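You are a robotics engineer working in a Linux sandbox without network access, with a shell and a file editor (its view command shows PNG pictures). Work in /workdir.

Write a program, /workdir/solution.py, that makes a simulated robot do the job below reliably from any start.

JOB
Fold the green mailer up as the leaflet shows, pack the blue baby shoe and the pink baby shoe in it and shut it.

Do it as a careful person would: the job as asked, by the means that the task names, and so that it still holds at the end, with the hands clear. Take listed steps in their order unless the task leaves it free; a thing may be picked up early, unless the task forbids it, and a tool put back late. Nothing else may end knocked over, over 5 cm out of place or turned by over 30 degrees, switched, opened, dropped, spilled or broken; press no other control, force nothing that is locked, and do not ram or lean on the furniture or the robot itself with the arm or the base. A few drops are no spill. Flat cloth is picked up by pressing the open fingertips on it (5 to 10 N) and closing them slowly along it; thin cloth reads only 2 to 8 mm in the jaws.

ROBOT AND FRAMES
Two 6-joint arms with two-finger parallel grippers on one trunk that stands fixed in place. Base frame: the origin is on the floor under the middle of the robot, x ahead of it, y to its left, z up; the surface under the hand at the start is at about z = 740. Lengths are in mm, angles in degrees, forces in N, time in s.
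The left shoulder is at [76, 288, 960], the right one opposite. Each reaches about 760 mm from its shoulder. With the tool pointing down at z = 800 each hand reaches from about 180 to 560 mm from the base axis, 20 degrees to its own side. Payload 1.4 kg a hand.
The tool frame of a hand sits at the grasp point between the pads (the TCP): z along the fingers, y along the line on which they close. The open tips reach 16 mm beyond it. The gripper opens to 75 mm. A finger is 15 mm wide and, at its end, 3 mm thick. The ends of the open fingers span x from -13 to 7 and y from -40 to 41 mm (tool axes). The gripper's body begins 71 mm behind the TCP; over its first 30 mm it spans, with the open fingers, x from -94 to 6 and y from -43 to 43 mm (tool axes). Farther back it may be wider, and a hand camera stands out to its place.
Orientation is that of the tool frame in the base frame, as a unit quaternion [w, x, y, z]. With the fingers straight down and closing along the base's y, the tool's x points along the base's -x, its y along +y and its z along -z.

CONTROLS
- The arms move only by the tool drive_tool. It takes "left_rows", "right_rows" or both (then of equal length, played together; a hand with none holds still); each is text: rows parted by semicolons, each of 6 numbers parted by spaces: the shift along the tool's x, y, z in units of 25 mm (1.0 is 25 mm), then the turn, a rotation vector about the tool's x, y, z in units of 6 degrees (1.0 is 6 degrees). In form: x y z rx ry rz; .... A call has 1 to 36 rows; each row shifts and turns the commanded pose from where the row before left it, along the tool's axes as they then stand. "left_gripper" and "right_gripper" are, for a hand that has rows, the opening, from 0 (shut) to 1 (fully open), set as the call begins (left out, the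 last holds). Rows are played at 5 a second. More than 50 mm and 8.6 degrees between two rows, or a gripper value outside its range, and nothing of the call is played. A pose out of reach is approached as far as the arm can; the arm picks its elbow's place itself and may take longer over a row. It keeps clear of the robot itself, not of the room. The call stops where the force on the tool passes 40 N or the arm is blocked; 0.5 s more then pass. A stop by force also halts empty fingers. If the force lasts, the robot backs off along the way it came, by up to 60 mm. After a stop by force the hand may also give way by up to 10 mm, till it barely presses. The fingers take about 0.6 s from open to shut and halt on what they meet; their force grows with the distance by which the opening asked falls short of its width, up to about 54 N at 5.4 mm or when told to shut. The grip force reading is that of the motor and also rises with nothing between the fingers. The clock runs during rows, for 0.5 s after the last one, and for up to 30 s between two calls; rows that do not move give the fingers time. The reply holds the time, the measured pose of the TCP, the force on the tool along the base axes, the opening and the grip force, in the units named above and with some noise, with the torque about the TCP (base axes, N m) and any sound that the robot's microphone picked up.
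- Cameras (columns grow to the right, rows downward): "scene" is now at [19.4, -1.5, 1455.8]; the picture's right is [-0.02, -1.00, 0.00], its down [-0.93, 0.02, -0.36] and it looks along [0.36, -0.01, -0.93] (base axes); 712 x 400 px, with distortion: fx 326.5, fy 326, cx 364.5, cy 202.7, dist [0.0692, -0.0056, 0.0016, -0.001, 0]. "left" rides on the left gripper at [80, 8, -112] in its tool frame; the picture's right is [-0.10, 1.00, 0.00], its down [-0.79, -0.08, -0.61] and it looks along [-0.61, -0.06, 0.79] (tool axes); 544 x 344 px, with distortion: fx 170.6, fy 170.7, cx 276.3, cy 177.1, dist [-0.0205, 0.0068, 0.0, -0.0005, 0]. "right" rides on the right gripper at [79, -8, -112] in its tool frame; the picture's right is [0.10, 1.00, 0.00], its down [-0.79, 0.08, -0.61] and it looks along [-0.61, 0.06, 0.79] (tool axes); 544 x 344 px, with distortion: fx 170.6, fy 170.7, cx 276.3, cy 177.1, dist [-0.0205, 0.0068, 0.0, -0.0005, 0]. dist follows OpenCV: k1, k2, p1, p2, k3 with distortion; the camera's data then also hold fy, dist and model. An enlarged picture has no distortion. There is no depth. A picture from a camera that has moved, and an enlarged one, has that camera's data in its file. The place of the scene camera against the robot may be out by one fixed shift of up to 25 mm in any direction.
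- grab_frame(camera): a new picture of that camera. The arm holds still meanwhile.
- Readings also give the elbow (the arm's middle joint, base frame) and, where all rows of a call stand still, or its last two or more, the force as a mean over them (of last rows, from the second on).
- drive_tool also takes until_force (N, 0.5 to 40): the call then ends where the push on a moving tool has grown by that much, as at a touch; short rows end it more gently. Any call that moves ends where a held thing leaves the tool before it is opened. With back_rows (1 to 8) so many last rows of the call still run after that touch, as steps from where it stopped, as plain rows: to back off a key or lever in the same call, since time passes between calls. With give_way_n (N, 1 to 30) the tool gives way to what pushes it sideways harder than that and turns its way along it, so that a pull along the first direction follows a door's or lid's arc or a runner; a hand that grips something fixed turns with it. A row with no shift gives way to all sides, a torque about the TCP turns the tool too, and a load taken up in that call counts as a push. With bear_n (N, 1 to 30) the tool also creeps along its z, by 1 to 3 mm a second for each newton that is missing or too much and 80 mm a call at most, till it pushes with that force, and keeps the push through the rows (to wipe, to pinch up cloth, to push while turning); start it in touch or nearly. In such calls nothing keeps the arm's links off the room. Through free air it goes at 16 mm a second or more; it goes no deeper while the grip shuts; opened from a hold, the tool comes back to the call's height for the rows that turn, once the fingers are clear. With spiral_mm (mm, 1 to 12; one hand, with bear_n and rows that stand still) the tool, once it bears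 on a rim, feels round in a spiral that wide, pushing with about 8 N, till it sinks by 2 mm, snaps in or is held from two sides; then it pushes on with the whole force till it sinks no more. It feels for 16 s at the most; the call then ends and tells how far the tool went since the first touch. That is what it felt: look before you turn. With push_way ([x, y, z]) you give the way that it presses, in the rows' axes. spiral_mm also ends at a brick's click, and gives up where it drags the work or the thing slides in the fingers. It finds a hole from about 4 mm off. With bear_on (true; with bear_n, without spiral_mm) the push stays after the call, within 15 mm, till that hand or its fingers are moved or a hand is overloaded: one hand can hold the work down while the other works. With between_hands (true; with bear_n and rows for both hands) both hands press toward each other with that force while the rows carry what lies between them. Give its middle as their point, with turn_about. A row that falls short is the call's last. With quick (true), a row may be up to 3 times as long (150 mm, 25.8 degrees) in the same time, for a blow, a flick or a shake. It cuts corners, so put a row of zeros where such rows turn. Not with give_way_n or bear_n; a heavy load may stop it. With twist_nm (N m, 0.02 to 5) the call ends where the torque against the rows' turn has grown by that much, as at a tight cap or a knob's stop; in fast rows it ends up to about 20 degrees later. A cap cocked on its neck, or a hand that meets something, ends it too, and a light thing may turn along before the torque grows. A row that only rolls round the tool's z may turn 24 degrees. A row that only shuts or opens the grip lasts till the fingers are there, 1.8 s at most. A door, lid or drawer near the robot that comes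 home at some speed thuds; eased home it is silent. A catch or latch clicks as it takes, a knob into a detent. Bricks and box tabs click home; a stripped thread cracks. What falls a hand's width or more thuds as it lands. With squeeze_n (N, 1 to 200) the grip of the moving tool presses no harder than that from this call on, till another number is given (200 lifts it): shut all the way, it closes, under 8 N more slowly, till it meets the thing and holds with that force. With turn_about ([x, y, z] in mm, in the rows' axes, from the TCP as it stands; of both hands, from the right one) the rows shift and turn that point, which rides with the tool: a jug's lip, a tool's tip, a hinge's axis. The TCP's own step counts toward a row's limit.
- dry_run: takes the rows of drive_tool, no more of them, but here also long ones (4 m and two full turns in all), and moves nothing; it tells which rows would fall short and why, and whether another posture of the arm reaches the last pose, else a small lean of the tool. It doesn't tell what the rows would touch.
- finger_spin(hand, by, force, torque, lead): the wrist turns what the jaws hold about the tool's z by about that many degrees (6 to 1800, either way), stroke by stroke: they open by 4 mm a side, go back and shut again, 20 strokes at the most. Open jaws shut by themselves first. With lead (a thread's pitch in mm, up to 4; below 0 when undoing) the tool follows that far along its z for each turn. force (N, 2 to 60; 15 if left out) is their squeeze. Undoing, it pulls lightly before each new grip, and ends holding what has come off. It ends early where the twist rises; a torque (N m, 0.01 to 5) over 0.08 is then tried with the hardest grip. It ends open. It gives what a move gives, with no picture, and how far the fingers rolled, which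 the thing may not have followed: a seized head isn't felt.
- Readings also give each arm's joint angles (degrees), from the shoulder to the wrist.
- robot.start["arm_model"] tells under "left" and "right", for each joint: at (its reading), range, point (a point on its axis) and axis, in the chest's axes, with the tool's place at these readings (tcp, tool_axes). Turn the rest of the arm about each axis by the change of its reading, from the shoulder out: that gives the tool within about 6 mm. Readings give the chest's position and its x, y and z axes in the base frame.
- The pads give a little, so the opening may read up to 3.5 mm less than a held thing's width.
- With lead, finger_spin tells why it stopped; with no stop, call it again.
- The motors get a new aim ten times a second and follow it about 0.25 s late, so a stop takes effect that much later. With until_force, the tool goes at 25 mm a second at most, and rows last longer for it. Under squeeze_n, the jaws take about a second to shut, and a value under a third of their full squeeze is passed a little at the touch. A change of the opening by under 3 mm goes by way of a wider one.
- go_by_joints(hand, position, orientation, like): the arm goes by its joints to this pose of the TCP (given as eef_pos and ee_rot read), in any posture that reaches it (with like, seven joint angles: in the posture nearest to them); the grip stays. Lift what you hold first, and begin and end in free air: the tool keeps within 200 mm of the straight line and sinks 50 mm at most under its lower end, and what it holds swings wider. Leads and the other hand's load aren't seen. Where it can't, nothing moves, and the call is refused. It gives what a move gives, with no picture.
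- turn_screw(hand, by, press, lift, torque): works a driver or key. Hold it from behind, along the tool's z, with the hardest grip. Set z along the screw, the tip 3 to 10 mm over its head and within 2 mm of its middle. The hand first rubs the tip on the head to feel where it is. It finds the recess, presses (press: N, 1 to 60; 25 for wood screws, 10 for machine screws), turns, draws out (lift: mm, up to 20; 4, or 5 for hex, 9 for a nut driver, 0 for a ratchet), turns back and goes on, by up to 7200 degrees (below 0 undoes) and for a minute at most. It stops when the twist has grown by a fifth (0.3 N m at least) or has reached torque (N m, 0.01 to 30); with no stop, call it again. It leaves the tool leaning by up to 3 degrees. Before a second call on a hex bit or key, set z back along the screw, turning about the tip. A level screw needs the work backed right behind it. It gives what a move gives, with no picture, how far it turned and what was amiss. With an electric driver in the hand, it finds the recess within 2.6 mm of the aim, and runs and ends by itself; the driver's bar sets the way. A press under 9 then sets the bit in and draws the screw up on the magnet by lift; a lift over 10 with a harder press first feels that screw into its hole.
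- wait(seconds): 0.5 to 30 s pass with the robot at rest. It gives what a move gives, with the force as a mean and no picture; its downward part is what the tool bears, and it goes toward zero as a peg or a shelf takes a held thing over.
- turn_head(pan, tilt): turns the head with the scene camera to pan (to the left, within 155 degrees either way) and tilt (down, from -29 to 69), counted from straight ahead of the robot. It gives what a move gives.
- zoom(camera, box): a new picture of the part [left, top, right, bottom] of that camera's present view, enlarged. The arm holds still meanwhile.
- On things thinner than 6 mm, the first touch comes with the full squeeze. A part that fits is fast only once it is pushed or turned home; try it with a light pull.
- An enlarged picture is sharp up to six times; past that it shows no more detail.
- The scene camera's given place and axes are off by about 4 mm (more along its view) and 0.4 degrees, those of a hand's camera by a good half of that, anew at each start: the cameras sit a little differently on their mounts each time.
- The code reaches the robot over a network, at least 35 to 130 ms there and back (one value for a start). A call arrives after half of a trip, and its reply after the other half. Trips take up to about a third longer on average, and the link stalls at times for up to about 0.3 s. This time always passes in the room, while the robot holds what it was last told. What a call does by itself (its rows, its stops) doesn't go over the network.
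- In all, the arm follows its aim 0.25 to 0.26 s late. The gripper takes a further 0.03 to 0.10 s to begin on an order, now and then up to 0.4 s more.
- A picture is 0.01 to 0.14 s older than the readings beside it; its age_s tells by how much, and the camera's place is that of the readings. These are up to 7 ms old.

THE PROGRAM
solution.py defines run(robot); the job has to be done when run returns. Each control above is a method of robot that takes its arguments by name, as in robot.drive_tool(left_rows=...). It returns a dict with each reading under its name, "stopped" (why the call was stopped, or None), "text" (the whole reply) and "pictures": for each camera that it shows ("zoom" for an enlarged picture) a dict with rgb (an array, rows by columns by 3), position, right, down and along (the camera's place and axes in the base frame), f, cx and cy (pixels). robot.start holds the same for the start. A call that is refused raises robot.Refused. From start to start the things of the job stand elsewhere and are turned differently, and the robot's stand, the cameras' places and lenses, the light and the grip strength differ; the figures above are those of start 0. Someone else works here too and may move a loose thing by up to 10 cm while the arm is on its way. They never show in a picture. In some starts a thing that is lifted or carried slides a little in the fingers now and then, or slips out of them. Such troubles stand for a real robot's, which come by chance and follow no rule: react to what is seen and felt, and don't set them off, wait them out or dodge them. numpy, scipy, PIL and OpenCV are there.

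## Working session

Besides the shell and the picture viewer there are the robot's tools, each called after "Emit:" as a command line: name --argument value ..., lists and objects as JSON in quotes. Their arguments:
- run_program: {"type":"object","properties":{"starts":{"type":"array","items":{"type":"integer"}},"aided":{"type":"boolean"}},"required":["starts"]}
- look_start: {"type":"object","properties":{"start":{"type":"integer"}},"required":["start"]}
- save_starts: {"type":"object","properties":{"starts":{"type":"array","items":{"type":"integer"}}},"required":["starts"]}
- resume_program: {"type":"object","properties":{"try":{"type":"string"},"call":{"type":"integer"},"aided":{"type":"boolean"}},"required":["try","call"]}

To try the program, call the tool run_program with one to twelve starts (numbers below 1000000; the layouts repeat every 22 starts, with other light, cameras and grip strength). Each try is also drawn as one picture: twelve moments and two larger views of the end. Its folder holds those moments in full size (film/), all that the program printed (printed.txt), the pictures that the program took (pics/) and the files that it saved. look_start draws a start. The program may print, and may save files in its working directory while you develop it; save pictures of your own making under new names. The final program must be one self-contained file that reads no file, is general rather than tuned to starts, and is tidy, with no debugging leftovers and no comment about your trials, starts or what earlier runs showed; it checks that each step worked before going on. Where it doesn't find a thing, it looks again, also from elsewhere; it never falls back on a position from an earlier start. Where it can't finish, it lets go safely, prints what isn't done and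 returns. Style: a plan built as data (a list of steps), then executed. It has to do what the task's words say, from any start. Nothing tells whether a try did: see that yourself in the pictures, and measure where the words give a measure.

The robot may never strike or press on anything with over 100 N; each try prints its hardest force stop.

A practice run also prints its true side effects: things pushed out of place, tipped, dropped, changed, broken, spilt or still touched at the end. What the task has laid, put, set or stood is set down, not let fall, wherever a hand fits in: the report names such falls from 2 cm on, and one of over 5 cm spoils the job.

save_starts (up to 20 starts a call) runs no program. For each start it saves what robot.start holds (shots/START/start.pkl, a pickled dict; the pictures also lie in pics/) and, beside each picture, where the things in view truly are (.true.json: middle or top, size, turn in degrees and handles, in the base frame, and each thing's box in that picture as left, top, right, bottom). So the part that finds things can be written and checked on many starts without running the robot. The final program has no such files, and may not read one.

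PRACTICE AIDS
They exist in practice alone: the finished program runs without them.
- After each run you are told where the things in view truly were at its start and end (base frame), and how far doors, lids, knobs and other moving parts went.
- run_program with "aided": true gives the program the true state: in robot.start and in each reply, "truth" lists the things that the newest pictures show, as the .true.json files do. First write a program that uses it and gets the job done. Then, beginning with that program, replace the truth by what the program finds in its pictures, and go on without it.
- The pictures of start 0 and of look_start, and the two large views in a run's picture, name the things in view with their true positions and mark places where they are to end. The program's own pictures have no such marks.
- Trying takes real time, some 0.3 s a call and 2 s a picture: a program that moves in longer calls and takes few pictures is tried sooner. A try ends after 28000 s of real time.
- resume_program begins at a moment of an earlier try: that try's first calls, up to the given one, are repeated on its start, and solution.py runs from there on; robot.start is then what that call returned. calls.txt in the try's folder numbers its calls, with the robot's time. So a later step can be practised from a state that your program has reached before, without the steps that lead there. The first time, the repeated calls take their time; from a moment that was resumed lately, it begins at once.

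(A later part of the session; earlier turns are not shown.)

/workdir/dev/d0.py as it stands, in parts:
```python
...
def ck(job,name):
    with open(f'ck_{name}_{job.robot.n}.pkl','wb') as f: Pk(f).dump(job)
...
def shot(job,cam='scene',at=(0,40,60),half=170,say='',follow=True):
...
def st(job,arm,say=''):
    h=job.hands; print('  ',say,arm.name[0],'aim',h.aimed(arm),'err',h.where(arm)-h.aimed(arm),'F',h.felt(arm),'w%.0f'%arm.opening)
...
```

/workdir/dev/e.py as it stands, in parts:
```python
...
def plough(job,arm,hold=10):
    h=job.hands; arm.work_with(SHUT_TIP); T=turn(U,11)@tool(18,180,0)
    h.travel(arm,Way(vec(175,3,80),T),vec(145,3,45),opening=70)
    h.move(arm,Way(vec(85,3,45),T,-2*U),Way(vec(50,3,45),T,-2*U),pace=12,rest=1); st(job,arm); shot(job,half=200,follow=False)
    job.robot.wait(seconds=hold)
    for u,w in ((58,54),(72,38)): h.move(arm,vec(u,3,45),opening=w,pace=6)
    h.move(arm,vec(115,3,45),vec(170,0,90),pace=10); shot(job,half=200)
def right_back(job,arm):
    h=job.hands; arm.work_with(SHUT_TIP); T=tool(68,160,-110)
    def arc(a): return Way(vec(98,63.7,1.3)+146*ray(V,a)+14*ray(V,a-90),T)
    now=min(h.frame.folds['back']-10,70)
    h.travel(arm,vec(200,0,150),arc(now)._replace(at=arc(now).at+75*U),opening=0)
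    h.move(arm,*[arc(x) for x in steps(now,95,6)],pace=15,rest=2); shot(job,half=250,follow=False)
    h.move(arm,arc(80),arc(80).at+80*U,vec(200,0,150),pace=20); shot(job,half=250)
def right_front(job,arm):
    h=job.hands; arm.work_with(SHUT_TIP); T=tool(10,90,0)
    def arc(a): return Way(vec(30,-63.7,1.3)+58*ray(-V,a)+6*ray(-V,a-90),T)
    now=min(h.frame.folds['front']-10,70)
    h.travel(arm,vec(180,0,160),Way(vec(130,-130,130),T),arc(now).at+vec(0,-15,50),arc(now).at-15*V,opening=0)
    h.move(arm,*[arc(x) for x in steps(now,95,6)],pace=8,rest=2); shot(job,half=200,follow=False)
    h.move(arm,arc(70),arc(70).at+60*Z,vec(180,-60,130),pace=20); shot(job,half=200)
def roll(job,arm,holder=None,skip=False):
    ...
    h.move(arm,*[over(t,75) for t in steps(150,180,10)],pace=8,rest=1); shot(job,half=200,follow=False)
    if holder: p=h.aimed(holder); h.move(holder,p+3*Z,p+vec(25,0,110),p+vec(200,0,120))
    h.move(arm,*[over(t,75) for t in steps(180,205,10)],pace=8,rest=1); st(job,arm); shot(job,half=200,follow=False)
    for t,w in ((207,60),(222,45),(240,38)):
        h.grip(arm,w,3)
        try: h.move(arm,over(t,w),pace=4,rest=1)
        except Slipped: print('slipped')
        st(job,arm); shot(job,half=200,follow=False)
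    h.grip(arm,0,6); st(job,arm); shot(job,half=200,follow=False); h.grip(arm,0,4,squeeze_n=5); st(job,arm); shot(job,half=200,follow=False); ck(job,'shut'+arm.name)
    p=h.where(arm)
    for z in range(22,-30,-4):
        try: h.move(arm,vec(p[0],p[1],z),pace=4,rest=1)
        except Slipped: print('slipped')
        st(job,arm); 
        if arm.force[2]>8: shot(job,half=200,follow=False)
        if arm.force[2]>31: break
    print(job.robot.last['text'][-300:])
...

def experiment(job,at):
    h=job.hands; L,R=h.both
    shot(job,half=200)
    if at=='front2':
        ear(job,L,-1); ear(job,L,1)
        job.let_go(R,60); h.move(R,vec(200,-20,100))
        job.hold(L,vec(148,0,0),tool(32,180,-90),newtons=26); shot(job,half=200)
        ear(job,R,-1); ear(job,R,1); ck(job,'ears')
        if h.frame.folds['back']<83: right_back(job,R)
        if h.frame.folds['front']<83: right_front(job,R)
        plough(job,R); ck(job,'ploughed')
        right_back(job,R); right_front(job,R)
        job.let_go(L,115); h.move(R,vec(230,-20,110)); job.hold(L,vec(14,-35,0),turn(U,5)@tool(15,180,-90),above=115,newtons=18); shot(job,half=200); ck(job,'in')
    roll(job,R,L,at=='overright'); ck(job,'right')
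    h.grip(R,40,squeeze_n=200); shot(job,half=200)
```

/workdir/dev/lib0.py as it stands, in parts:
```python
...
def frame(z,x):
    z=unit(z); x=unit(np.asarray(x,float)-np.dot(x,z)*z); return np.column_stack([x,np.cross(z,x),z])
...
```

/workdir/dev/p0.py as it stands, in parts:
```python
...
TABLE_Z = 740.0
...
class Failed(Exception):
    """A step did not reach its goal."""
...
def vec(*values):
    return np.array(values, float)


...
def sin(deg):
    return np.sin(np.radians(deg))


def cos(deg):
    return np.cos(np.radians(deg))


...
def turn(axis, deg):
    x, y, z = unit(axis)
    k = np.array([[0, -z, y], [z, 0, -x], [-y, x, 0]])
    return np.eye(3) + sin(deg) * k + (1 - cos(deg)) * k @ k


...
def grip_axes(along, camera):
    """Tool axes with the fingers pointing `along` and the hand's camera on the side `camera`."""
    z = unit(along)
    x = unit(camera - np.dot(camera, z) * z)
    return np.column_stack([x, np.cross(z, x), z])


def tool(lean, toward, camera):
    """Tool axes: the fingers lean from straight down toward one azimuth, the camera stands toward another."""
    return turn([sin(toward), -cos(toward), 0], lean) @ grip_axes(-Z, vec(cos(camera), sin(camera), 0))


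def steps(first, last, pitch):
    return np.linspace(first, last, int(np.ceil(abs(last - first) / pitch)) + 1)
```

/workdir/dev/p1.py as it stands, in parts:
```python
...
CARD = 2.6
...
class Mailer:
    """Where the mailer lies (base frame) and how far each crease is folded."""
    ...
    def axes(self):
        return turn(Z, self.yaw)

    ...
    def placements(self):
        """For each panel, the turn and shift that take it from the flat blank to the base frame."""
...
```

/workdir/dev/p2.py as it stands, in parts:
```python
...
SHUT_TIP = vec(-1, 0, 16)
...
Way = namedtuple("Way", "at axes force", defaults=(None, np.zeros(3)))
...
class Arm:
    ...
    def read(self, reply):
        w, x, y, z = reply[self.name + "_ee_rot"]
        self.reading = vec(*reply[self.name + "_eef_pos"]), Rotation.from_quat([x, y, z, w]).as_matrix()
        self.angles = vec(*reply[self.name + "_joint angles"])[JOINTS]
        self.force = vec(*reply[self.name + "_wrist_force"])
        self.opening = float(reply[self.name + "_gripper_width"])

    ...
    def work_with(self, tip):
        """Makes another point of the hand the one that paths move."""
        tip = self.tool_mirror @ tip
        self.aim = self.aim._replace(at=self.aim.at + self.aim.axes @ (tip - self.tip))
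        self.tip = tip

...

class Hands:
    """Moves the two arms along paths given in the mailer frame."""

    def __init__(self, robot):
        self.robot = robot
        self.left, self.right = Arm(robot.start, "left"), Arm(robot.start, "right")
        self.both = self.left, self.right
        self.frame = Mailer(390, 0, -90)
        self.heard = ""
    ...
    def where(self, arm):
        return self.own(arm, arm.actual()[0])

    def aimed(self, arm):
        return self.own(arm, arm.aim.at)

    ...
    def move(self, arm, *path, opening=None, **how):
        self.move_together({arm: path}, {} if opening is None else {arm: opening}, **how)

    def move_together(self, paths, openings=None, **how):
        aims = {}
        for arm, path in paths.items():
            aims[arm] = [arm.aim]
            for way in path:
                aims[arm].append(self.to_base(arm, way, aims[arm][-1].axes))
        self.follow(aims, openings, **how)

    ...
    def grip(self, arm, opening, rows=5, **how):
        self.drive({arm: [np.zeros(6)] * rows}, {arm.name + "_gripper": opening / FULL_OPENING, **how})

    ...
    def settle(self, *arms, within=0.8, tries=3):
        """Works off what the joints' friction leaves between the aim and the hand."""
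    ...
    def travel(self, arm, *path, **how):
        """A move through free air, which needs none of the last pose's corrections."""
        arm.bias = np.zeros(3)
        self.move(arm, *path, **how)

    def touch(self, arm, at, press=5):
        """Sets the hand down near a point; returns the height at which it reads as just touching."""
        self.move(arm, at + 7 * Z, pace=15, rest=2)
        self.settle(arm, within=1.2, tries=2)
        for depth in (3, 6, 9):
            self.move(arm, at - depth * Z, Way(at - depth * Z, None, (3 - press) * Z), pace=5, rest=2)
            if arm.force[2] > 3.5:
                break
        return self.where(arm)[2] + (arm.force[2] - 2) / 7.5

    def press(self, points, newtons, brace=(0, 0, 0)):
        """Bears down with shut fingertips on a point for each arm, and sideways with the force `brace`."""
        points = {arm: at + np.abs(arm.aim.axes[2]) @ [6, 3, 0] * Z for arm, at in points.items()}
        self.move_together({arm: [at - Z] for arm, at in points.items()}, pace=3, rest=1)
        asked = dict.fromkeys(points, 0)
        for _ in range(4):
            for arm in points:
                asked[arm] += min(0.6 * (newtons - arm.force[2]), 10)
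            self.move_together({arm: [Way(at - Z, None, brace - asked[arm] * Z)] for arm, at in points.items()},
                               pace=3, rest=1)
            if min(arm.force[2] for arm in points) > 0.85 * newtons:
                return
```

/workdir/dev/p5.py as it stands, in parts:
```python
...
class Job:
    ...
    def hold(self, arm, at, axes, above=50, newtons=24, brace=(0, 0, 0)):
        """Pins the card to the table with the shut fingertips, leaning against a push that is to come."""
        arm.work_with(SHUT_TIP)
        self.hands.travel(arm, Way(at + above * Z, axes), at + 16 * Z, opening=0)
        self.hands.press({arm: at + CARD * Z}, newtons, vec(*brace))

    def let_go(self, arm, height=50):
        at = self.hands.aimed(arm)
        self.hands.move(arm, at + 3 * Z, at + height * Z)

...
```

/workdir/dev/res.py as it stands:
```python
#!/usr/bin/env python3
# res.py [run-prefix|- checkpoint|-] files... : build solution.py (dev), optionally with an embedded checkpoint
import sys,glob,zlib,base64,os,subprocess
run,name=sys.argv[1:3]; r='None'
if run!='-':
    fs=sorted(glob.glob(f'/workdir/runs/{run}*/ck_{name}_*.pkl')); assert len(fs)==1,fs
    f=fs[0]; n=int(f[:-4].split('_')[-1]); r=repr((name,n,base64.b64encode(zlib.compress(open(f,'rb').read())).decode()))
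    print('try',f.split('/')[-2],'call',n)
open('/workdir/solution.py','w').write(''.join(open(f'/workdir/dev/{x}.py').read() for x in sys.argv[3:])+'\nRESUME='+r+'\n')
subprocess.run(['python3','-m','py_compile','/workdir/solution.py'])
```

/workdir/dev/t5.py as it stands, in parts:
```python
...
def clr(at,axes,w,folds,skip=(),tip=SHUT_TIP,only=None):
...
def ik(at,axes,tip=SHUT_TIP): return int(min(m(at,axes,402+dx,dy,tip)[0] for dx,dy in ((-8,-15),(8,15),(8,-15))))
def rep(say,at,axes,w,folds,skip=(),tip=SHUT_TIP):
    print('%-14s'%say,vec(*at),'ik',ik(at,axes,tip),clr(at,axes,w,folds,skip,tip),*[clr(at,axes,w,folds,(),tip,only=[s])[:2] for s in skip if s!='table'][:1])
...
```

View /workdir/pics/m.png

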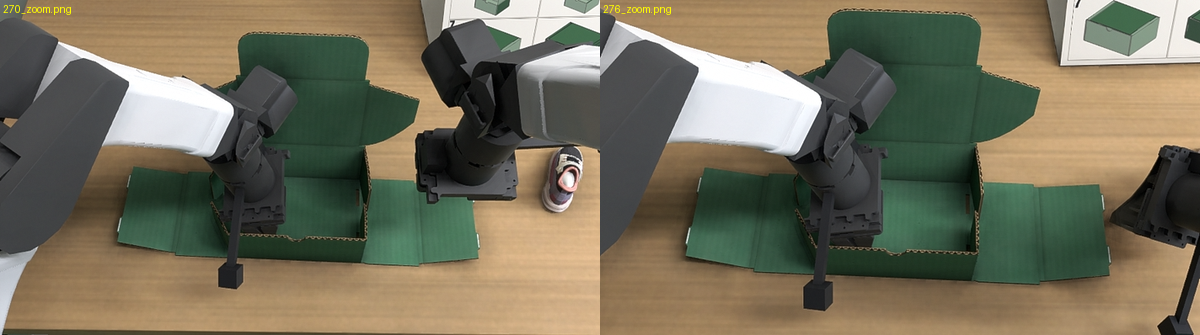

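```bash
cd /workdir/dev; python3 - <<'E'
s=open('p2.py').read()
a=s.index('    def touch('); b=s.index('    def press(')
s=s[:a]+'''    def touch(self, arm, at):
        """Sets the hand down near a point; returns the height at which it reads as just touching."""
        at = at + tip_corner(arm) * Z
        self.move(arm, at + 8 * Z, pace=15, rest=2)
        self.settle(arm, within=1.2, tries=2)
        for height in (2, -2, -6, -10, -14):
            self.move(arm, at + height * Z, pace=4, rest=2)
            if arm.force[2] > 3.5:
                return self.where(arm)[2] + (arm.force[2] - 2) / 7.5
        raise Failed(f"the {arm.name} hand does not find the table")

'''+s[b:]
s=s.replace("at + np.abs(arm.aim.axes[2]) @ [6, 3, 0] * Z for","at + tip_corner(arm) * Z for")
s=s.replace('''class Hands:''','''def tip_corner(arm):
    """How far the fingertip's lowest corner lies under its middle."""
    return np.abs(arm.aim.axes[2]) @ [6, 3, 0]


class Hands:''')
open('p2.py','w').write(s)
s=open('e.py').read()
a=s.index('def experiment')
s=s[:a]+'''def lean(u,v): return turn(V,u)@turn(U,v)@tool(0,180,-90)
def inside(job,arm):
    h=job.hands; h.move(arm,Way(vec(180,-30,110),lean(15,25))); job.hold(arm,vec(14,-12,0),lean(15,22),above=110,newtons=18)
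def experiment(job,at):
    h=job.hands; L,R=h.both
    shot(job,half=200)
    right_back(job,R); right_front(job,R)
    job.let_go(L,60); h.move(R,vec(230,-20,110)); inside(job,L); st(job,L); shot(job,half=200); ck(job,'in')
    roll(job,R,L,at=='overright'); ck(job,'right')
    h.grip(R,40,squeeze_n=200); shot(job,half=200)
'''
open('e.py','w').write(s)
E
./res.py 046 ploughed p0 p1 p2 p3 p5 d0 e
```

```text
try 046_start12 call 204
```

Emit:
resume_program --try "046_start12" --call 204 --aided true

```text
start 12: the program ran to its end; ended at 492 s after 65 calls; force stops 1, the hardest at 40 N; side effects: shoe mailer right side is still touched; shoe mailer right inner is still touched; shoe mailer right roll is still touched; picture: runs/051_start12/film.png
truly, at the start (base frame, mm): green mailer middle [386.0, -37.0, 741.0], turned -80.0 degrees; blue baby shoe middle [400.0, 349.0, 768.0], turned -22.0 degrees; green mailer inside top [390.0, -37.0, 743.0], turned -80.0 degrees; pink baby shoe middle [468.0, -381.0, 768.0], turned -26.0 degrees; green mailer right front ear middle [309.0, -167.0, 741.0], turned to -0.0 degrees (shut 90.0, open 0.0); green mailer left wall top middle [356.0, 125.0, 741.0], turned to 0.0 degrees (shut 90.0, open 0.0); green mailer left inner wall middle [349.0, 163.0, 741.0], turned to 0.0 degrees (shut 90.0, open 0.0); green mailer left outer wall middle [363.0, 86.0, 741.0], turned to -0.0 degrees (shut 90.0, open 0.0); green mailer left front ear middle [268.0, 57.0, 741.0], turned to -0.0 degrees (shut 90.0, open 0.0); green mailer front wall middle [288.0, -55.0, 741.0], turned to 0.0 degrees (shut 90.0, open 0.0); green mailer right outer wall middle [409.0, -160.0, 741.0], turned to 0.0 degrees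 (shut 90.0, open 0.0); green mailer right wall top middle [416.0, -199.0, 741.0], turned to 0.0 degrees (shut 90.0, open 0.0); green mailer right inner wall middle [423.0, -238.0, 741.0], turned to 0.0 degrees (shut 90.0, open 0.0); green mailer left back ear middle [463.0, 93.0, 741.0], turned to 0.0 degrees (shut 90.0, open 0.0); green mailer right back ear middle [504.0, -131.0, 741.0], turned to 0.0 degrees (shut 90.0, open 0.0); green mailer back wall middle [485.0, -19.0, 741.0], turned to -0.0 degrees (shut 90.0, open 0.0)
truly, at the end (base frame, mm): green mailer middle [411.0, 16.0, 741.0], turned -89.0 degrees; blue baby shoe middle [400.0, 349.0, 768.0], turned -22.0 degrees; green mailer inside top [415.0, 17.0, 743.0], turned -89.0 degrees; pink baby shoe middle [468.0, -381.0, 768.0], turned -26.0 degrees; green mailer right outer wall middle [413.0, -72.0, 778.0], turned to 89.9 degrees (shut 90.0, open 0.0); green mailer right inner wall middle [413.0, -65.0, 779.0], turned to 92.5 degrees (shut 90.0, open 0.0); green mailer right back ear middle [451.0, -68.0, 779.0], turned to 89.6 degrees (shut 90.0, open 0.0); green mailer right wall top middle [413.0, -68.0, 815.0], turned to 87.8 degrees (shut 90.0, open 0.0); green mailer right front ear middle [377.0, -69.0, 777.0], turned to 89.6 degrees (shut 90.0, open 0.0); green mailer back wall middle [479.0, 18.0, 778.0], turned to 84.4 degrees (shut 90.0, open 0.0); green mailer front wall middle [347.0, 15.0, 778.0], turned to 89.5 degrees (shut 90.0, open 0.0); green mailer right lid wing middle [487.0, -87.0, 877.0], turned to 0.2 degrees (shut 90.0, open 0.0); green mailer left inner wall middle [408.0, 219.0, 751.0], turned to 15.0 degrees (shut 90.0, open 0.0); green mailer left lid wing middle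 [478.0, 122.0, 877.0], turned to 11.6 degrees (shut 90.0, open 0.0); green mailer left wall top middle [409.0, 181.0, 742.0], turned to 0.6 degrees (shut 90.0, open 0.0); green mailer lid middle [485.0, 18.0, 877.0], turned to 2.9 degrees (shut 90.0, open 0.0)
truly, parts that move: green mailer right front ear turns from 90 (shut) to 0 (open) degrees: -0 at the start, -14.3 to 150.2 on the way, 89.6 at the end; green mailer left wall top turns from 90 (shut) to 0 (open) degrees: 0 at the start, -0.1 to 1.1 on the way, 0.6 at the end; green mailer left inner wall turns from 90 (shut) to 0 (open) degrees: 0 at the start, 0 to 15 on the way, 15 at the end; green mailer left outer wall turns from 90 (shut) to 0 (open) degrees: -0 at the start, -0.1 to 0.5 on the way, 0 at the end; green mailer left front ear turns from 90 (shut) to 0 (open) degrees: -0 at the start, -14.3 to 114 on the way, 61.6 at the end; green mailer front wall turns from 90 (shut) to 0 (open) degrees: 0 at the start, 0 to 92.1 on the way, 89.5 at the end; green mailer right outer wall turns from 90 (shut) to 0 (open) degrees: 0 at the start, -0.2 to 90.4 on the way, 89.9 at the end; green mailer right wall top turns from 90 (shut) to 0 (open) degrees: 0 at the start, 0 to 87.8 on the way, 87.8 at the end
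 [205]  405,5,-90   
 [208]  405,5,-90 tilt1 lid=6 Rwin=6 
 [210]  405,5,-90  bac=87 fro=84 Rwin=0 
 [213]  405,5,-90  fro=91 lid=4 
 [215]  405,5,-90  fro=90 
    l aim [ 14.  -12.    4.5] err [ 5.1 -5.9 -4.4] F [ 3.  -2.6 19.9] w0
 [223]  405,5,-90   
 [232]  406,5,-89  bac=84 RBear=88 Rinn=29 Rout=79 Rtop=8 
 [235]  406,5,-89  RBear=90 RFear=90 Rinn=42 Rout=90 Rtop=14 
 [237]  406,5,-89  Rinn=80 
    r aim [70.  22.  52.1] err [-5.9  3.4  5.2] F [ 1.3 -1.6  1. ] w75
 [240]  408,8,-89  RBear=89 Rinn=107 Rout=85 Rtop=11 
    r aim [63.4 22.  51. ] err [-2.8  2.1  4. ] F [ 2.6 -2.   1.1] w60
 [243]  408,6,-89  RFear=89 Rinn=112 Rout=86 Rtop=9 
    r aim [64.7 22.  38.6] err [-0.8  1.3  5.5] F [0.7 0.7 2.8] w45
 [246]  408,8,-89  Rinn=127 Rout=89 
    r aim [74.8 22.  27.4] err [-3.7  2.4  6.2] F [-2.7 -1.1  3.3] w39
 [249]  408,7,-90  RBear=90 Rinn=138 Rout=90 
    r aim [74.8 22.  27.4] err [-0.6  2.2  5.3] F [-0.1 -0.1  1.5] w8
 [251]  409,15,-90  Rinn=123 Rtop=57 
    r aim [74.8 22.  27.4] err [-0.6  2.4  5.3] F [ 2.4 -1.8  2.8] w9
 [253]  409,15,-90  RFear=90 Rinn=121 Rtop=58 
    r aim [74.2 24.4 22. ] err [-0.   2.9  7. ] F [ 1.8 -4.3  8.1] w9
 [255]  410,16,-90  Rinn=120 Rtop=60 
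    r aim [74.2 24.4 18. ] err [0.1 3.7 8.2] F [ 1.8 -3.4  8.7] w9
 [257]  410,16,-90  lid=3 
    r aim [74.2 24.4 14. ] err [-0.3  5.1  8.7] F [ 0.5 -3.   9.3] w9
 [259]  411,16,-90   
    r aim [74.2 24.4 10. ] err [-0.5  5.2  9.7] F [ 1.7 -2.8 10.4] w9
 [261]  411,16,-90  Rinn=119 Rtop=61 
    r aim [74.2 24.4  6. ] err [ 0.   5.4 12.2] F [ 3.2 -8.  23.6] w9
 [263]  411,16,-90  Rinn=114 Rtop=66 
    r aim [74.2 24.4  2. ] err [ 0.7  5.9 14.2] F [ 2.6 -9.5 29.3] w9
 [265]  411,16,-90  Rinn=100 Rtop=80 heard: click, click
    r aim [74.2 24.4 -2. ] err [ 1.   4.7 14.9] F [ 3.1 -9.5 31. ] w9
 [267]  411,16,-90   
FAILED a move was cut short (stopped in row 3 (right hand): the force on the tool passed its limit at 40 N (the readings are from after the stop); the commanded pose is now the measured one) ['roll:785', 'move:331', 'move_together:339', 'follow:363']
    l aim [214.  -12.  124.5] err [2.7 0.  0.6] F [-0.4 -0.9 -0.6] w0
    r aim [73.5 33.2 17.7] err [0. 0. 0.] F [ 3.  -6.2 16.6] w9
 [269]  411,16,-89  Rinn=92 Rtop=88
```

```bash
cd /workdir/dev
python3 - <<'E'
s=open('e.py').read()
a=s.index('    h.grip(arm,0,6)'); b=s.index('def lean(')
s=s[:a]+'''    h.grip(arm,0,6); h.grip(arm,0,4,squeeze_n=3); shot(job,half=200,follow=False); ck(job,'shut'+arm.name)
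    seat(job,arm)
def seat(job,arm):
    h=job.hands; p=h.where(arm); z=22; h.heard=''
    while 'click' not in h.heard and arm.force[2]<33:
        z-=4 if arm.force[2]<15 else 2
        try: h.move(arm,vec(p[0],p[1],z),pace=4,rest=1)
        except Slipped: print('slipped')
        st(job,arm); 
    shot(job,half=200,follow=False)
    h.move(arm,vec(p[0],p[1],14),pace=4,rest=1); st(job,arm)

'''+s[b:]
a=s.index('def experiment')
s=s[:a]+'''def experiment(job,at):
    h=job.hands; L,R=h.both
    shot(job,half=200,follow=False)
    h.grip(R,0,4,squeeze_n=3); seat(job,R)
    h.grip(R,30,squeeze_n=200); shot(job,half=200,follow=False); h.grip(R,0); shot(job,half=200); ck(job,'right')
    plough(job,L); ck(job,'plL')
    roll(job,L)
    h.move_together({a:[h.aimed(a)+8*Z] for a in (L,R)}); 
    h.grip(R,30,squeeze_n=200); h.grip(L,30,squeeze_n=200); 
    h.move_together({a:[h.aimed(a)+vec(0,-40,80),vec(200,-40,130)] for a in (L,R)}); shot(job,half=200); ck(job,'box')
'''
open('e.py','w').write(s)
E
./res.py 051 shutright p0 p1 p2 p3 p5 d0 e
```

```text
try 051_start12 call 253
```

Emit:
resume_program --try "051_start12" --call 253 --aided true

```text
start 12: the program ran to its end; ended at 574 s after 61 calls; force stops 0; side effects: none; picture: runs/052_start12/film.png
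truly, at the start (base frame, mm): green mailer middle [386.0, -37.0, 741.0], turned -80.0 degrees; blue baby shoe middle [400.0, 349.0, 768.0], turned -22.0 degrees; green mailer inside top [390.0, -37.0, 743.0], turned -80.0 degrees; pink baby shoe middle [468.0, -381.0, 768.0], turned -26.0 degrees; green mailer right front ear middle [309.0, -167.0, 741.0], turned to -0.0 degrees (shut 90.0, open 0.0); green mailer left wall top middle [356.0, 125.0, 741.0], turned to 0.0 degrees (shut 90.0, open 0.0); green mailer left inner wall middle [349.0, 163.0, 741.0], turned to 0.0 degrees (shut 90.0, open 0.0); green mailer left outer wall middle [363.0, 86.0, 741.0], turned to -0.0 degrees (shut 90.0, open 0.0); green mailer left front ear middle [268.0, 57.0, 741.0], turned to -0.0 degrees (shut 90.0, open 0.0); green mailer front wall middle [288.0, -55.0, 741.0], turned to 0.0 degrees (shut 90.0, open 0.0); green mailer right outer wall middle [409.0, -160.0, 741.0], turned to 0.0 degrees (shut 90.0, open 0.0); green mailer right wall top middle [416.0, -199.0, 741.0], turned to 0.0 degrees (shut 90.0, open 0.0); green mailer right inner wall middle [423.0, -238.0, 741.0], turned to 0.0 degrees (shut 90.0, open 0.0); green mailer left back ear middle [463.0, 93.0, 741.0], turned to 0.0 degrees (shut 90.0, open 0.0); green mailer right back ear middle [504.0, -131.0, 741.0], turned to 0.0 degrees (shut 90.0, open 0.0); green mailer back wall middle [485.0, -19.0, 741.0], turned to -0.0 degrees (shut 90.0, open 0.0)
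truly, at the end (base frame, mm): green mailer middle [410.0, 13.0, 741.0], turned -90.0 degrees; blue baby shoe middle [400.0, 349.0, 768.0], turned -22.0 degrees; green mailer inside top [414.0, 13.0, 743.0], turned -90.0 degrees; pink baby shoe middle [468.0, -381.0, 768.0], turned -26.0 degrees; green mailer left wall top middle [409.0, 98.0, 815.0], turned to 79.5 degrees (shut 90.0, open 0.0); green mailer right wall top middle [410.0, -72.0, 815.0], turned to 78.0 degrees (shut 90.0, open 0.0); green mailer left lid wing middle [477.0, 117.0, 877.0], turned to 11.7 degrees (shut 90.0, open 0.0); green mailer right lid wing middle [484.0, -91.0, 877.0], turned to 0.1 degrees (shut 90.0, open 0.0); green mailer left front ear middle [374.0, 98.0, 777.0], turned to 89.6 degrees (shut 90.0, open 0.0); green mailer left outer wall middle [409.0, 101.0, 778.0], turned to 89.7 degrees (shut 90.0, open 0.0); green mailer right front ear middle [375.0, -72.0, 777.0], turned to 89.6 degrees (shut 90.0, open 0.0); green mailer left inner wall middle [409.0, 94.0, 780.0], turned to 99.8 degrees (shut 90.0, open 0.0); green mailer right outer wall middle [410.0, -75.0, 778.0], turned to 89.7 degrees (shut 90.0, open 0.0); green mailer right inner wall middle [410.0, -68.0, 780.0], turned to 101.3 degrees (shut 90.0, open 0.0); green mailer left back ear middle [448.0, 98.0, 779.0], turned to 89.5 degrees (shut 90.0, open 0.0); green mailer right back ear middle [448.0, -72.0, 779.0], turned to 89.6 degrees (shut 90.0, open 0.0)
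truly, parts that move: green mailer right front ear turns from 90 (shut) to 0 (open) degrees: -0 at the start, -0 to 90 on the way, 89.6 at the end; green mailer left wall top turns from 90 (shut) to 0 (open) degrees: 0 at the start, 0 to 80.6 on the way, 79.5 at the end; green mailer left inner wall turns from 90 (shut) to 0 (open) degrees: 0 at the start, 0 to 138.4 on the way, 99.8 at the end; green mailer left outer wall turns from 90 (shut) to 0 (open) degrees: -0 at the start, -0.1 to 90.4 on the way, 89.7 at the end; green mailer left front ear turns from 90 (shut) to 0 (open) degrees: -0 at the start, -0 to 156.8 on the way, 89.6 at the end; green mailer front wall turns from 90 (shut) to 0 (open) degrees: 0 at the start, 0 to 90.8 on the way, 89.5 at the end; green mailer right outer wall turns from 90 (shut) to 0 (open) degrees: 0 at the start, -0.2 to 90.4 on the way, 89.7 at the end; green mailer right wall top turns from 90 (shut) to 0 (open) degrees: 0 at the start, 0 to 80.5 on the way, 78 at the end
 [254]  410,15,-90   
    r aim [73.3 25.  18. ] err [1.3 2.9 7.1] F [ 0.7 -2.6  8.6] w9
    r aim [73.3 25.  14. ] err [1.  3.7 7.8] F [ 2.7 -3.4  8.6] w9
    r aim [73.3 25.  10. ] err [0.6 4.  9.3] F [ 3.3 -5.5 14.6] w9
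    r aim [73.3 25.   6. ] err [ 1.7  4.5 11.6] F [  3.7 -10.1  24.9] w9
    r aim [73.3 25.   4. ] err [ 1.3  5.8 12.7] F [ 2.5 -8.3 25.4] w9
 [261]  412,15,-89  lid=3 Rinn=100 Rtop=80 heard: click, click
    r aim [73.3 25.  14. ] err [-0.5  5.7  5.5] F [-0.1  0.2  1.9] w9
 [264]  409,12,-88 tilt3 Rtop=80 
 [266]  409,18,-88  Rinn=101 
    l aim [50.  3. 45.] err [ 1.1 -1.5  3. ] F [ 3.3 -1.2  1.1] w70
 [269]  410,15,-89  LBear=137 LFear=157 
 [274]  410,16,-89  LFear=94 
 [282]  412,14,-90  LBear=88 Linn=30 Lout=78 Ltop=8 
 [285]  412,14,-90  LBear=90 Linn=44 Lout=90 Ltop=14 
 [287]  412,14,-90  Linn=84 Ltop=13 
    l aim [70.  22.  52.1] err [-6.4  5.5  5.1] F [ 2.  -2.6  1.4] w75
 [289]  412,14,-90  LBear=89 Linn=106 Lout=86 Ltop=11 
    l aim [63.4 22.  51. ] err [-3.8  4.6  3.8] F [ 2.2 -1.1  1.5] w60
 [292]  412,14,-90  Linn=112 Ltop=9 
    l aim [64.7 22.  38.6] err [0.5 4.3 2.9] F [ 0.7 -0.6  3.2] w45
 [295]  412,14,-90  Linn=128 Lout=89 
    l aim [74.8 22.  27.4] err [-3.9  5.1  4.5] F [-0.9 -0.1  3. ] w38
 [298]  412,14,-90  LBear=90 LFear=92 Linn=138 Lout=90 
 [301]  412,13,-90  LFear=90 Linn=120 Ltop=59 
    l aim [79.3 26.4 18. ] err [2.3 2.9 5.5] F [ 1.2 -2.   8. ] w10
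    l aim [79.3 26.4 14. ] err [2.6 4.4 5.1] F [ 0.8 -2.4  7. ] w10
    l aim [79.3 26.4 10. ] err [2.6 4.4 7.4] F [ 2.2 -5.9 16.4] w9
    l aim [79.3 26.4  8. ] err [2.6 4.4 8.2] F [ 3.1 -7.4 21.5] w9
    l aim [79.3 26.4  6. ] err [2.9 4.7 9.2] F [  2.2 -10.1  27. ] w9
    l aim [79.3 26.4  4. ] err [3.6 4.5 9.6] F [  2.5 -11.7  30.7] w9
 [308]  413,13,-91  Linn=100 Ltop=80 heard: click, click
    l aim [79.3 26.4 14. ] err [2.7 5.5 3.4] F [-1.5 -1.1  6. ] w9
 [314]  410,13,-90  Ltop=80 Rtop=78
```

View /workdir/runs/052_start12/film.png

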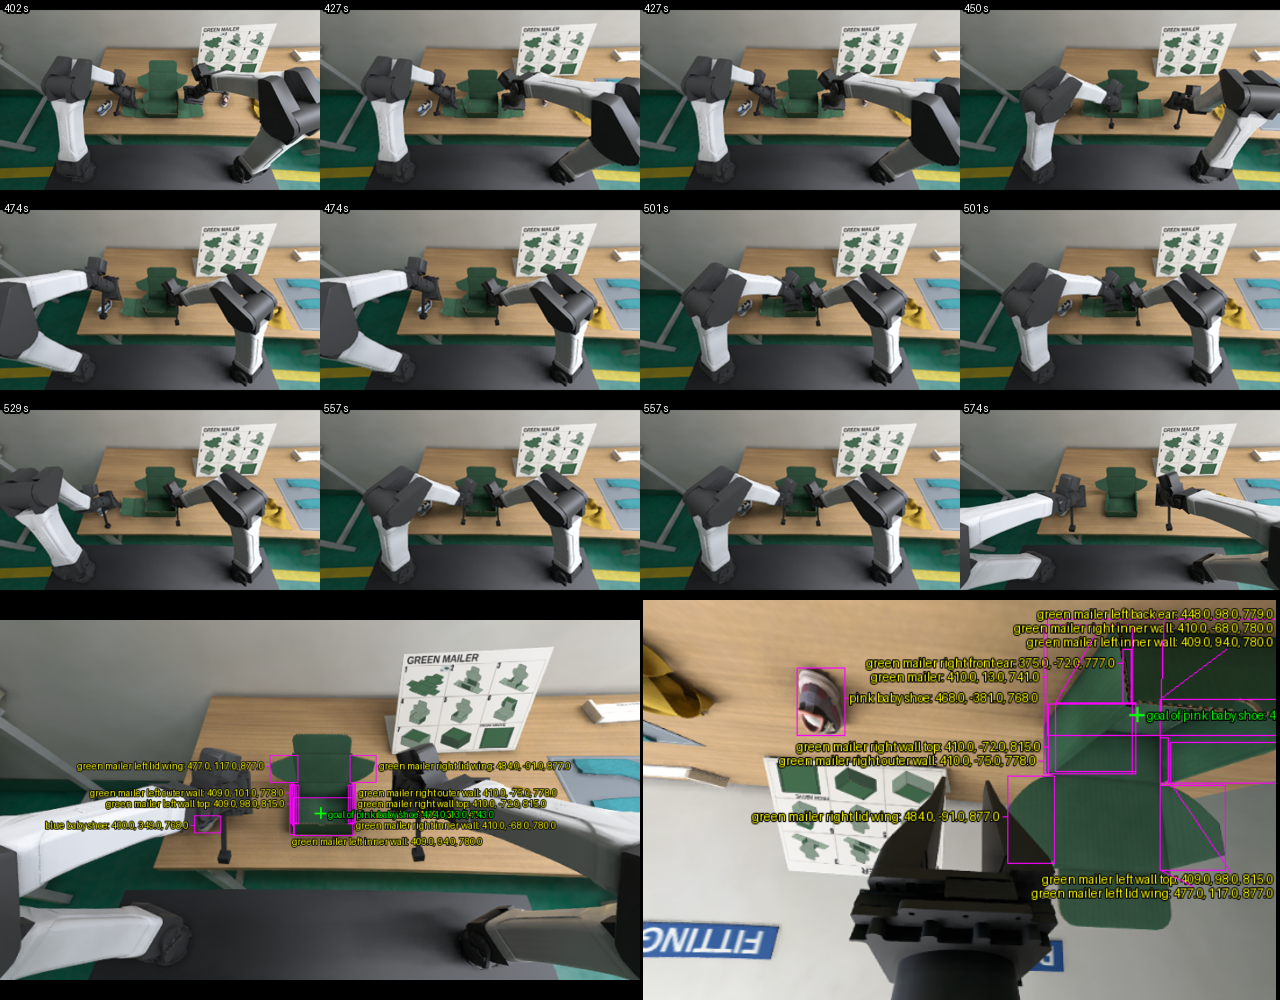

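```bash
cd /workdir/dev
cat >> t5.py <<'E'
np.set_printoptions(precision=1,suppress=True,linewidth=200)
def on(panel,u,v,off=0,**folds):
    M=Mailer(0,0,0); M.folds.update({k.replace('_',' '):a for k,a in folds.items()}); R,s=M.placements()[panel]
    return R@vec(u,v,CARD/2+off)+s-TABLE_Z*Z
def lean(u,v): return turn(V,u)@turn(U,v)@tool(0,180,-90)
BOX={'back':85,'front':90,'lid':2,**{f'{s} {p}':90 for s in ('left','right') for p in ('back ear','front ear','outer','top','inner')}}
E
cat > /tmp/a.py <<'E'
exec(open('t5.py').read())
print('wing')
for T in (tool(60,180,0),tool(72,180,0),tool(65,165,-15)):
  for a in (-15,20,90,130,158):
    F={**BOX,'right wing':a}; rep('a%d'%a,on('right wing',77+36,136+38,-5,**F),T,0,F,skip=('right wing',))
print('hold')
for l,v,z in ((45,-12,45),(50,-15,48),(38,-20,45)):
    F={**BOX,'right wing':95}; rep('l%d'%l,(84.6,v,z),lean(0,l),30,F,skip=('right top','right inner','right outer','right back ear','right front ear'))
print('tuck')
for d in (30,45,60,75):
  for cam in (1,-1):
    out=[]
    for a in (0,30,60,90,105):
        F={**BOX,'right wing':95,'left wing':95,'tuck':a}
        o=on('tuck',0,259,**F); e=on('tuck',0,260,**F)-o; z=-cos(d)*e-sin(d)*U; T=grip_axes(z,cam*U+1e-3*e); at=on('tuck',48,259+30,**F)
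        out.append((ik(at,T),clr(at,T,3,F,skip=('tuck',))[0]))
    print(d,cam,out)
E
python3 /tmp/a.py
```

```text
wing
a-15           [110.5  86.1 110.5] ik 28 (26.7, 'f+0', 'lid') (-6.2, 'f-1')
a20            [112.5  64.4 111.7] ik 28 (28.8, 'f+0', 'lid') (-7.8, 'f+1')
a90            [ 82.   36.  113.2] ik 29 (24.7, 'f-1', 'lid') (0.8, 'f+0')
a130           [ 57.7  41.2 112.9] ik 30 (8.0, 'body', 'tuck') (0.4, 'f-0')
a158           [ 45.5  53.9 112.2] ik 30 (-4.3, 'f-1', 'lid') (-3.7, 'f-1')
a-15           [110.5  86.1 110.5] ik 16 (28.0, 'f+0', 'lid') (-5.7, 'f-1')
a20            [112.5  64.4 111.7] ik 16 (29.7, 'f+0', 'lid') (-2.4, 'f+1')
a90            [ 82.   36.  113.2] ik 17 (30.0, 'f+0', 'right inner') (1.6, 'f+0')
a130           [ 57.7  41.2 112.9] ik 18 (17.1, 'f-1', 'lid') (0.7, 'f-0')
a158           [ 45.5  53.9 112.2] ik 19 (1.6, 'f-1', 'lid') (1.2, 'f-0')
a-15           [110.5  86.1 110.5] ik 29 (22.9, 'f-0', 'lid') (-5.8, 'f-1')
a20            [112.5  64.4 111.7] ik 29 (29.6, 'f+0', 'lid') (-7.2, 'f+1')
a90            [ 82.   36.  113.2] ik 32 (26.0, 'f+0', 'right inner') (0.5, 'f+0')
a130           [ 57.7  41.2 112.9] ik 35 (20.3, 'f-1', 'lid') (0.4, 'f-0')
a158           [ 45.5  53.9 112.2] ik 36 (6.7, 'f-1', 'lid') (0.8, 'f-0')
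hold
l45            [ 84.6 -12.   45. ] ik 36 (8.0, 'f+1', 'front') (10.7, 'f+0')
l50            [ 84.6 -15.   48. ] ik 32 (3.4, 'f+1', 'front') (10.7, 'f+0')
l38            [ 84.6 -20.   45. ] ik 41 (6.7, 'body', 'right wing') (10.7, 'f+0')
tuck
30 1 [(-99, 18.9), (54, 18.9), (38, 18.9), (0, 10.0), (-30, -6.2)]
30 -1 [(7, 23.7), (7, 23.7), (14, 19.0), (-1, 7.7), (-29, -6.4)]
45 1 [(18, 17.5), (51, 17.5), (33, 17.5), (-2, 8.0), (-30, -6.0)]
45 -1 [(8, 23.9), (9, 23.9), (16, 15.5), (2, 5.5), (-21, -4.8)]
60 1 [(29, 17.4), (37, 17.4), (32, 17.4), (-1, 6.0), (-24, -4.6)]
60 -1 [(5, 18.2), (9, 18.2), (16, 10.5), (7, 2.6), (-11, -3.3)]
75 1 [(15, 19.4), (20, 19.4), (24, 14.9), (2, 3.9), (-15, -2.9)]
75 -1 [(-8, 8.7), (1, 8.7), (13, 5.1), (13, -0.5), (0, -2.9)]
```

```bash
cd /workdir/dev; cat > /tmp/a.py <<'E'
exec(open('t5.py').read())
for u in (20,45):
 for yaw in (0,-15,15):
  for cam in (0,180):
    out=[]
    for l in (0,15,30,45,60,75,90,100):
        T=turn(U,l)@turn(V,yaw)@tool(0,90,cam); at=vec(u,62,203); out.append(ik(at,T))
    print(u,yaw,cam,out)
print('close fork')
for lid,t in ((0,55),(0,90),(20,105),(45,107),(66,107)):
    F={**BOX,'right wing':95,'left wing':95,'tuck':t,'lid':lid}
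    for l in (16,30):
        T=tool(l,90,0); tip=SHUT_TIP+38.5*V*-np.sign(T[1,1]); rep('%d %d %d'%(lid,t,l),on('tuck',10,259+48,-2,**F),T,75,F,skip=('tuck',),tip=tip)
print('backing')
for T in (tool(70,180,-90),tool(60,180,-90),tool(60,170,-100)):
    F={**BOX,'right wing':95,'left wing':95,'tuck':107,'lid':66}
    rep('b',on('back',-10,63.7+28,-8,**F),T,0,F,skip=('back',))
E
python3 /tmp/a.py
```

```text
20 0 0 [-99, -3, 32, 55, 44, 35, 11, -13]
20 0 180 [-99, -5, -6, -4, 1, 12, 1, -23]
20 -15 0 [-99, -99, 0, 31, 31, 20, 15, -16]
20 -15 180 [-99, -13, -16, -16, -12, 0, 6, -26]
20 15 0 [-99, 26, 50, 58, 49, 39, 5, -15]
20 15 180 [0, 0, 0, 3, 9, 17, -1, -21]
45 0 0 [-99, 9, 36, 56, 45, 37, 8, -16]
45 0 180 [-7, -3, -3, -1, 3, 14, -1, -26]
45 -15 0 [-99, -99, 13, 38, 32, 22, 15, -18]
45 -15 180 [-99, -10, -13, -13, -9, 3, 3, -29]
45 15 0 [-99, 28, 52, 55, 45, 34, 2, -19]
45 15 180 [3, 2, 3, 6, 11, 18, -3, -24]
close fork
0 55 16        [ 10.   45.2 228.2] ik -99 (39.6, 'f+0', 'lid') (-0.5, 'f+0')
0 55 30        [ 10.   45.2 228.2] ik 15 (44.5, 'f+0', 'lid') (-0.7, 'f+0')
0 90 16        [ 10.   33.1 202. ] ik -99 (30.6, 'f-0', 'lid') (0.2, 'f+0')
0 90 30        [ 10.   33.1 202. ] ik 25 (33.6, 'f+0', 'lid') (-0.2, 'f+0')
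20 105 16      [ 10.   -4.4 169.9] ik 15 (27.6, 'f-0', 'lid') (0.9, 'f+0')
20 105 30      [ 10.   -4.4 169.9] ik 36 (26.7, 'f-0', 'lid') (0.7, 'f+0')
45 107 16      [ 10.  -36.9 128.4] ik 29 (16.4, 'f-0', 'lid') (0.9, 'f+0')
45 107 30      [ 10.  -36.9 128.4] ik 45 (23.6, 'f-0', 'lid') (0.9, 'f+0')
66 107 16      [ 10.  -49.5  86.4] ik 38 (4.6, 'f-0', 'lid') (0.5, 'f+0')
66 107 30      [ 10.  -49.5  86.4] ik 54 (12.8, 'f-0', 'lid') (0.8, 'f+0')
backing
b              [-10.   74.1  28.5] ik 22 (-4.2, 'body', 'lid') (-4.2, 'body')
b              [-10.   74.1  28.5] ik 31 (-4.2, 'body', 'lid') (-4.2, 'body')
b              [-10.   74.1  28.5] ik 37 (-10.3, 'body2', 'right outer') (-12.1, 'f-1')
```

```bash
cd /workdir/dev; cp e.py e_box.py; python3 - <<'E'
s=open('e.py').read()
a=s.index('def experiment')
s=s[:a]+'''def on(job,panel,u,v,off=0,**folds):
    M=Mailer(0,0,0); M.folds.update(back=job.hands.frame.folds['back'],lid=job.hands.frame.folds['lid']); M.folds.update({k.replace('_',' '):a for k,a in folds.items()}); R,s=M.placements()[panel]
    return R@vec(u,v,CARD/2+off)+s-TABLE_Z*Z
def clamp(job,arm):
    h=job.hands; arm.work_with(SHUT_TIP); T=lean(0,45); at=vec(84.6,-12,47)
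    h.travel(arm,Way(vec(170,-60,130),T),at+vec(0,-45,55),opening=34); h.settle(arm,within=1.5,tries=2)
    h.move(arm,at,pace=15,rest=1); h.settle(arm,within=1.5,tries=2); h.grip(arm,0,6,squeeze_n=200)
    h.move(arm,Way(at,None,-10*Z),rest=1); st(job,arm,'clamp')
def unclamp(job,arm):
    h=job.hands; at=h.aimed(arm); h.move(arm,at,rest=1); h.grip(arm,30); h.move(arm,at+vec(0,-45,55),vec(170,-60,130))
def wing(job,arm,top=160):
    h=job.hands; arm.work_with(SHUT_TIP); T=tool(65,165,-15); n=arm.name+' wing'
    def arc(a,f=3.5):
        p=lambda off: on(job,'right wing',77+36,136+38,off,right_wing=a)
        return Way(p(-5-8*max(0,min(1,(50-a)/50))),T,f*(p(1)-p(0))*min(1,max(0,a/15)))
    a=arc(-15)
    h.travel(arm,Way(vec(190,0,130),T),a.at+vec(60,8,15),a,opening=0)
    for lo,hi in ((-15,45),(45,90),(90,125),(125,top)):
        h.move(arm,*[arc(x) for x in steps(lo,hi,10)],pace=10,rest=1); st(job,arm); shot(job,half=250,follow=False)
    job.robot.wait(seconds=10)
    h.move(arm,*[arc(x,0) for x in steps(top,75,10)],pace=8); h.move(arm,vec(150,10,125),vec(190,-20,130)); shot(job,half=250)
def tuck(job,arm,top=86):
    h=job.hands; arm.work_with(SHUT_TIP)
    def arc(a,l=None,r=12):
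        l=a if l is None else l
        return Way(on(job,'tuck',35,259+r,tuck=a),turn(U,l+h.frame.folds['back']+h.frame.folds['lid']-90)@turn(V,15)@tool(0,90,0))
    a=arc(0,25,30)
    h.travel(arm,Way(vec(150,-20,230),a.axes),a.at-65*a.axes[:,2],opening=60); h.settle(arm,within=2,tries=2)
    h.move(arm,a,pace=12); h.move(arm,arc(10,30,14),opening=26,pace=8); shot(job,half=250,follow=False)
    h.grip(arm,14); h.move(arm,*[arc(x,x+10) for x in steps(20,top-10,8)],pace=8,rest=1); shot(job,half=250,follow=False)
    h.move(arm,arc(top)); h.grip(arm,5); job.robot.wait(seconds=10); st(job,arm); shot(job,half=250,follow=False)
    h.grip(arm,14); h.move(arm,arc(70),arc(55),pace=8); h.grip(arm,30); a=arc(55); h.move(arm,a.at-75*a.axes[:,2],vec(150,-40,230)); shot(job,half=250)
def experiment(job,at):
    h=job.hands; L,R=h.both
    shot(job,half=250)
    if at=='box':
        clamp(job,R); shot(job,half=250); wing(job,L); unclamp(job,R); shot(job,half=250); ck(job,'wingL')
        clamp(job,L); shot(job,half=250); wing(job,R); ck(job,'wings')
    tuck(job,R); unclamp(job,L); shot(job,half=250); ck(job,'tuck')
'''
open('e.py','w').write(s)
E
./res.py 052 box p0 p1 p2 p3 p5 d0 e
```

```text
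try 052_start12 call 314
```

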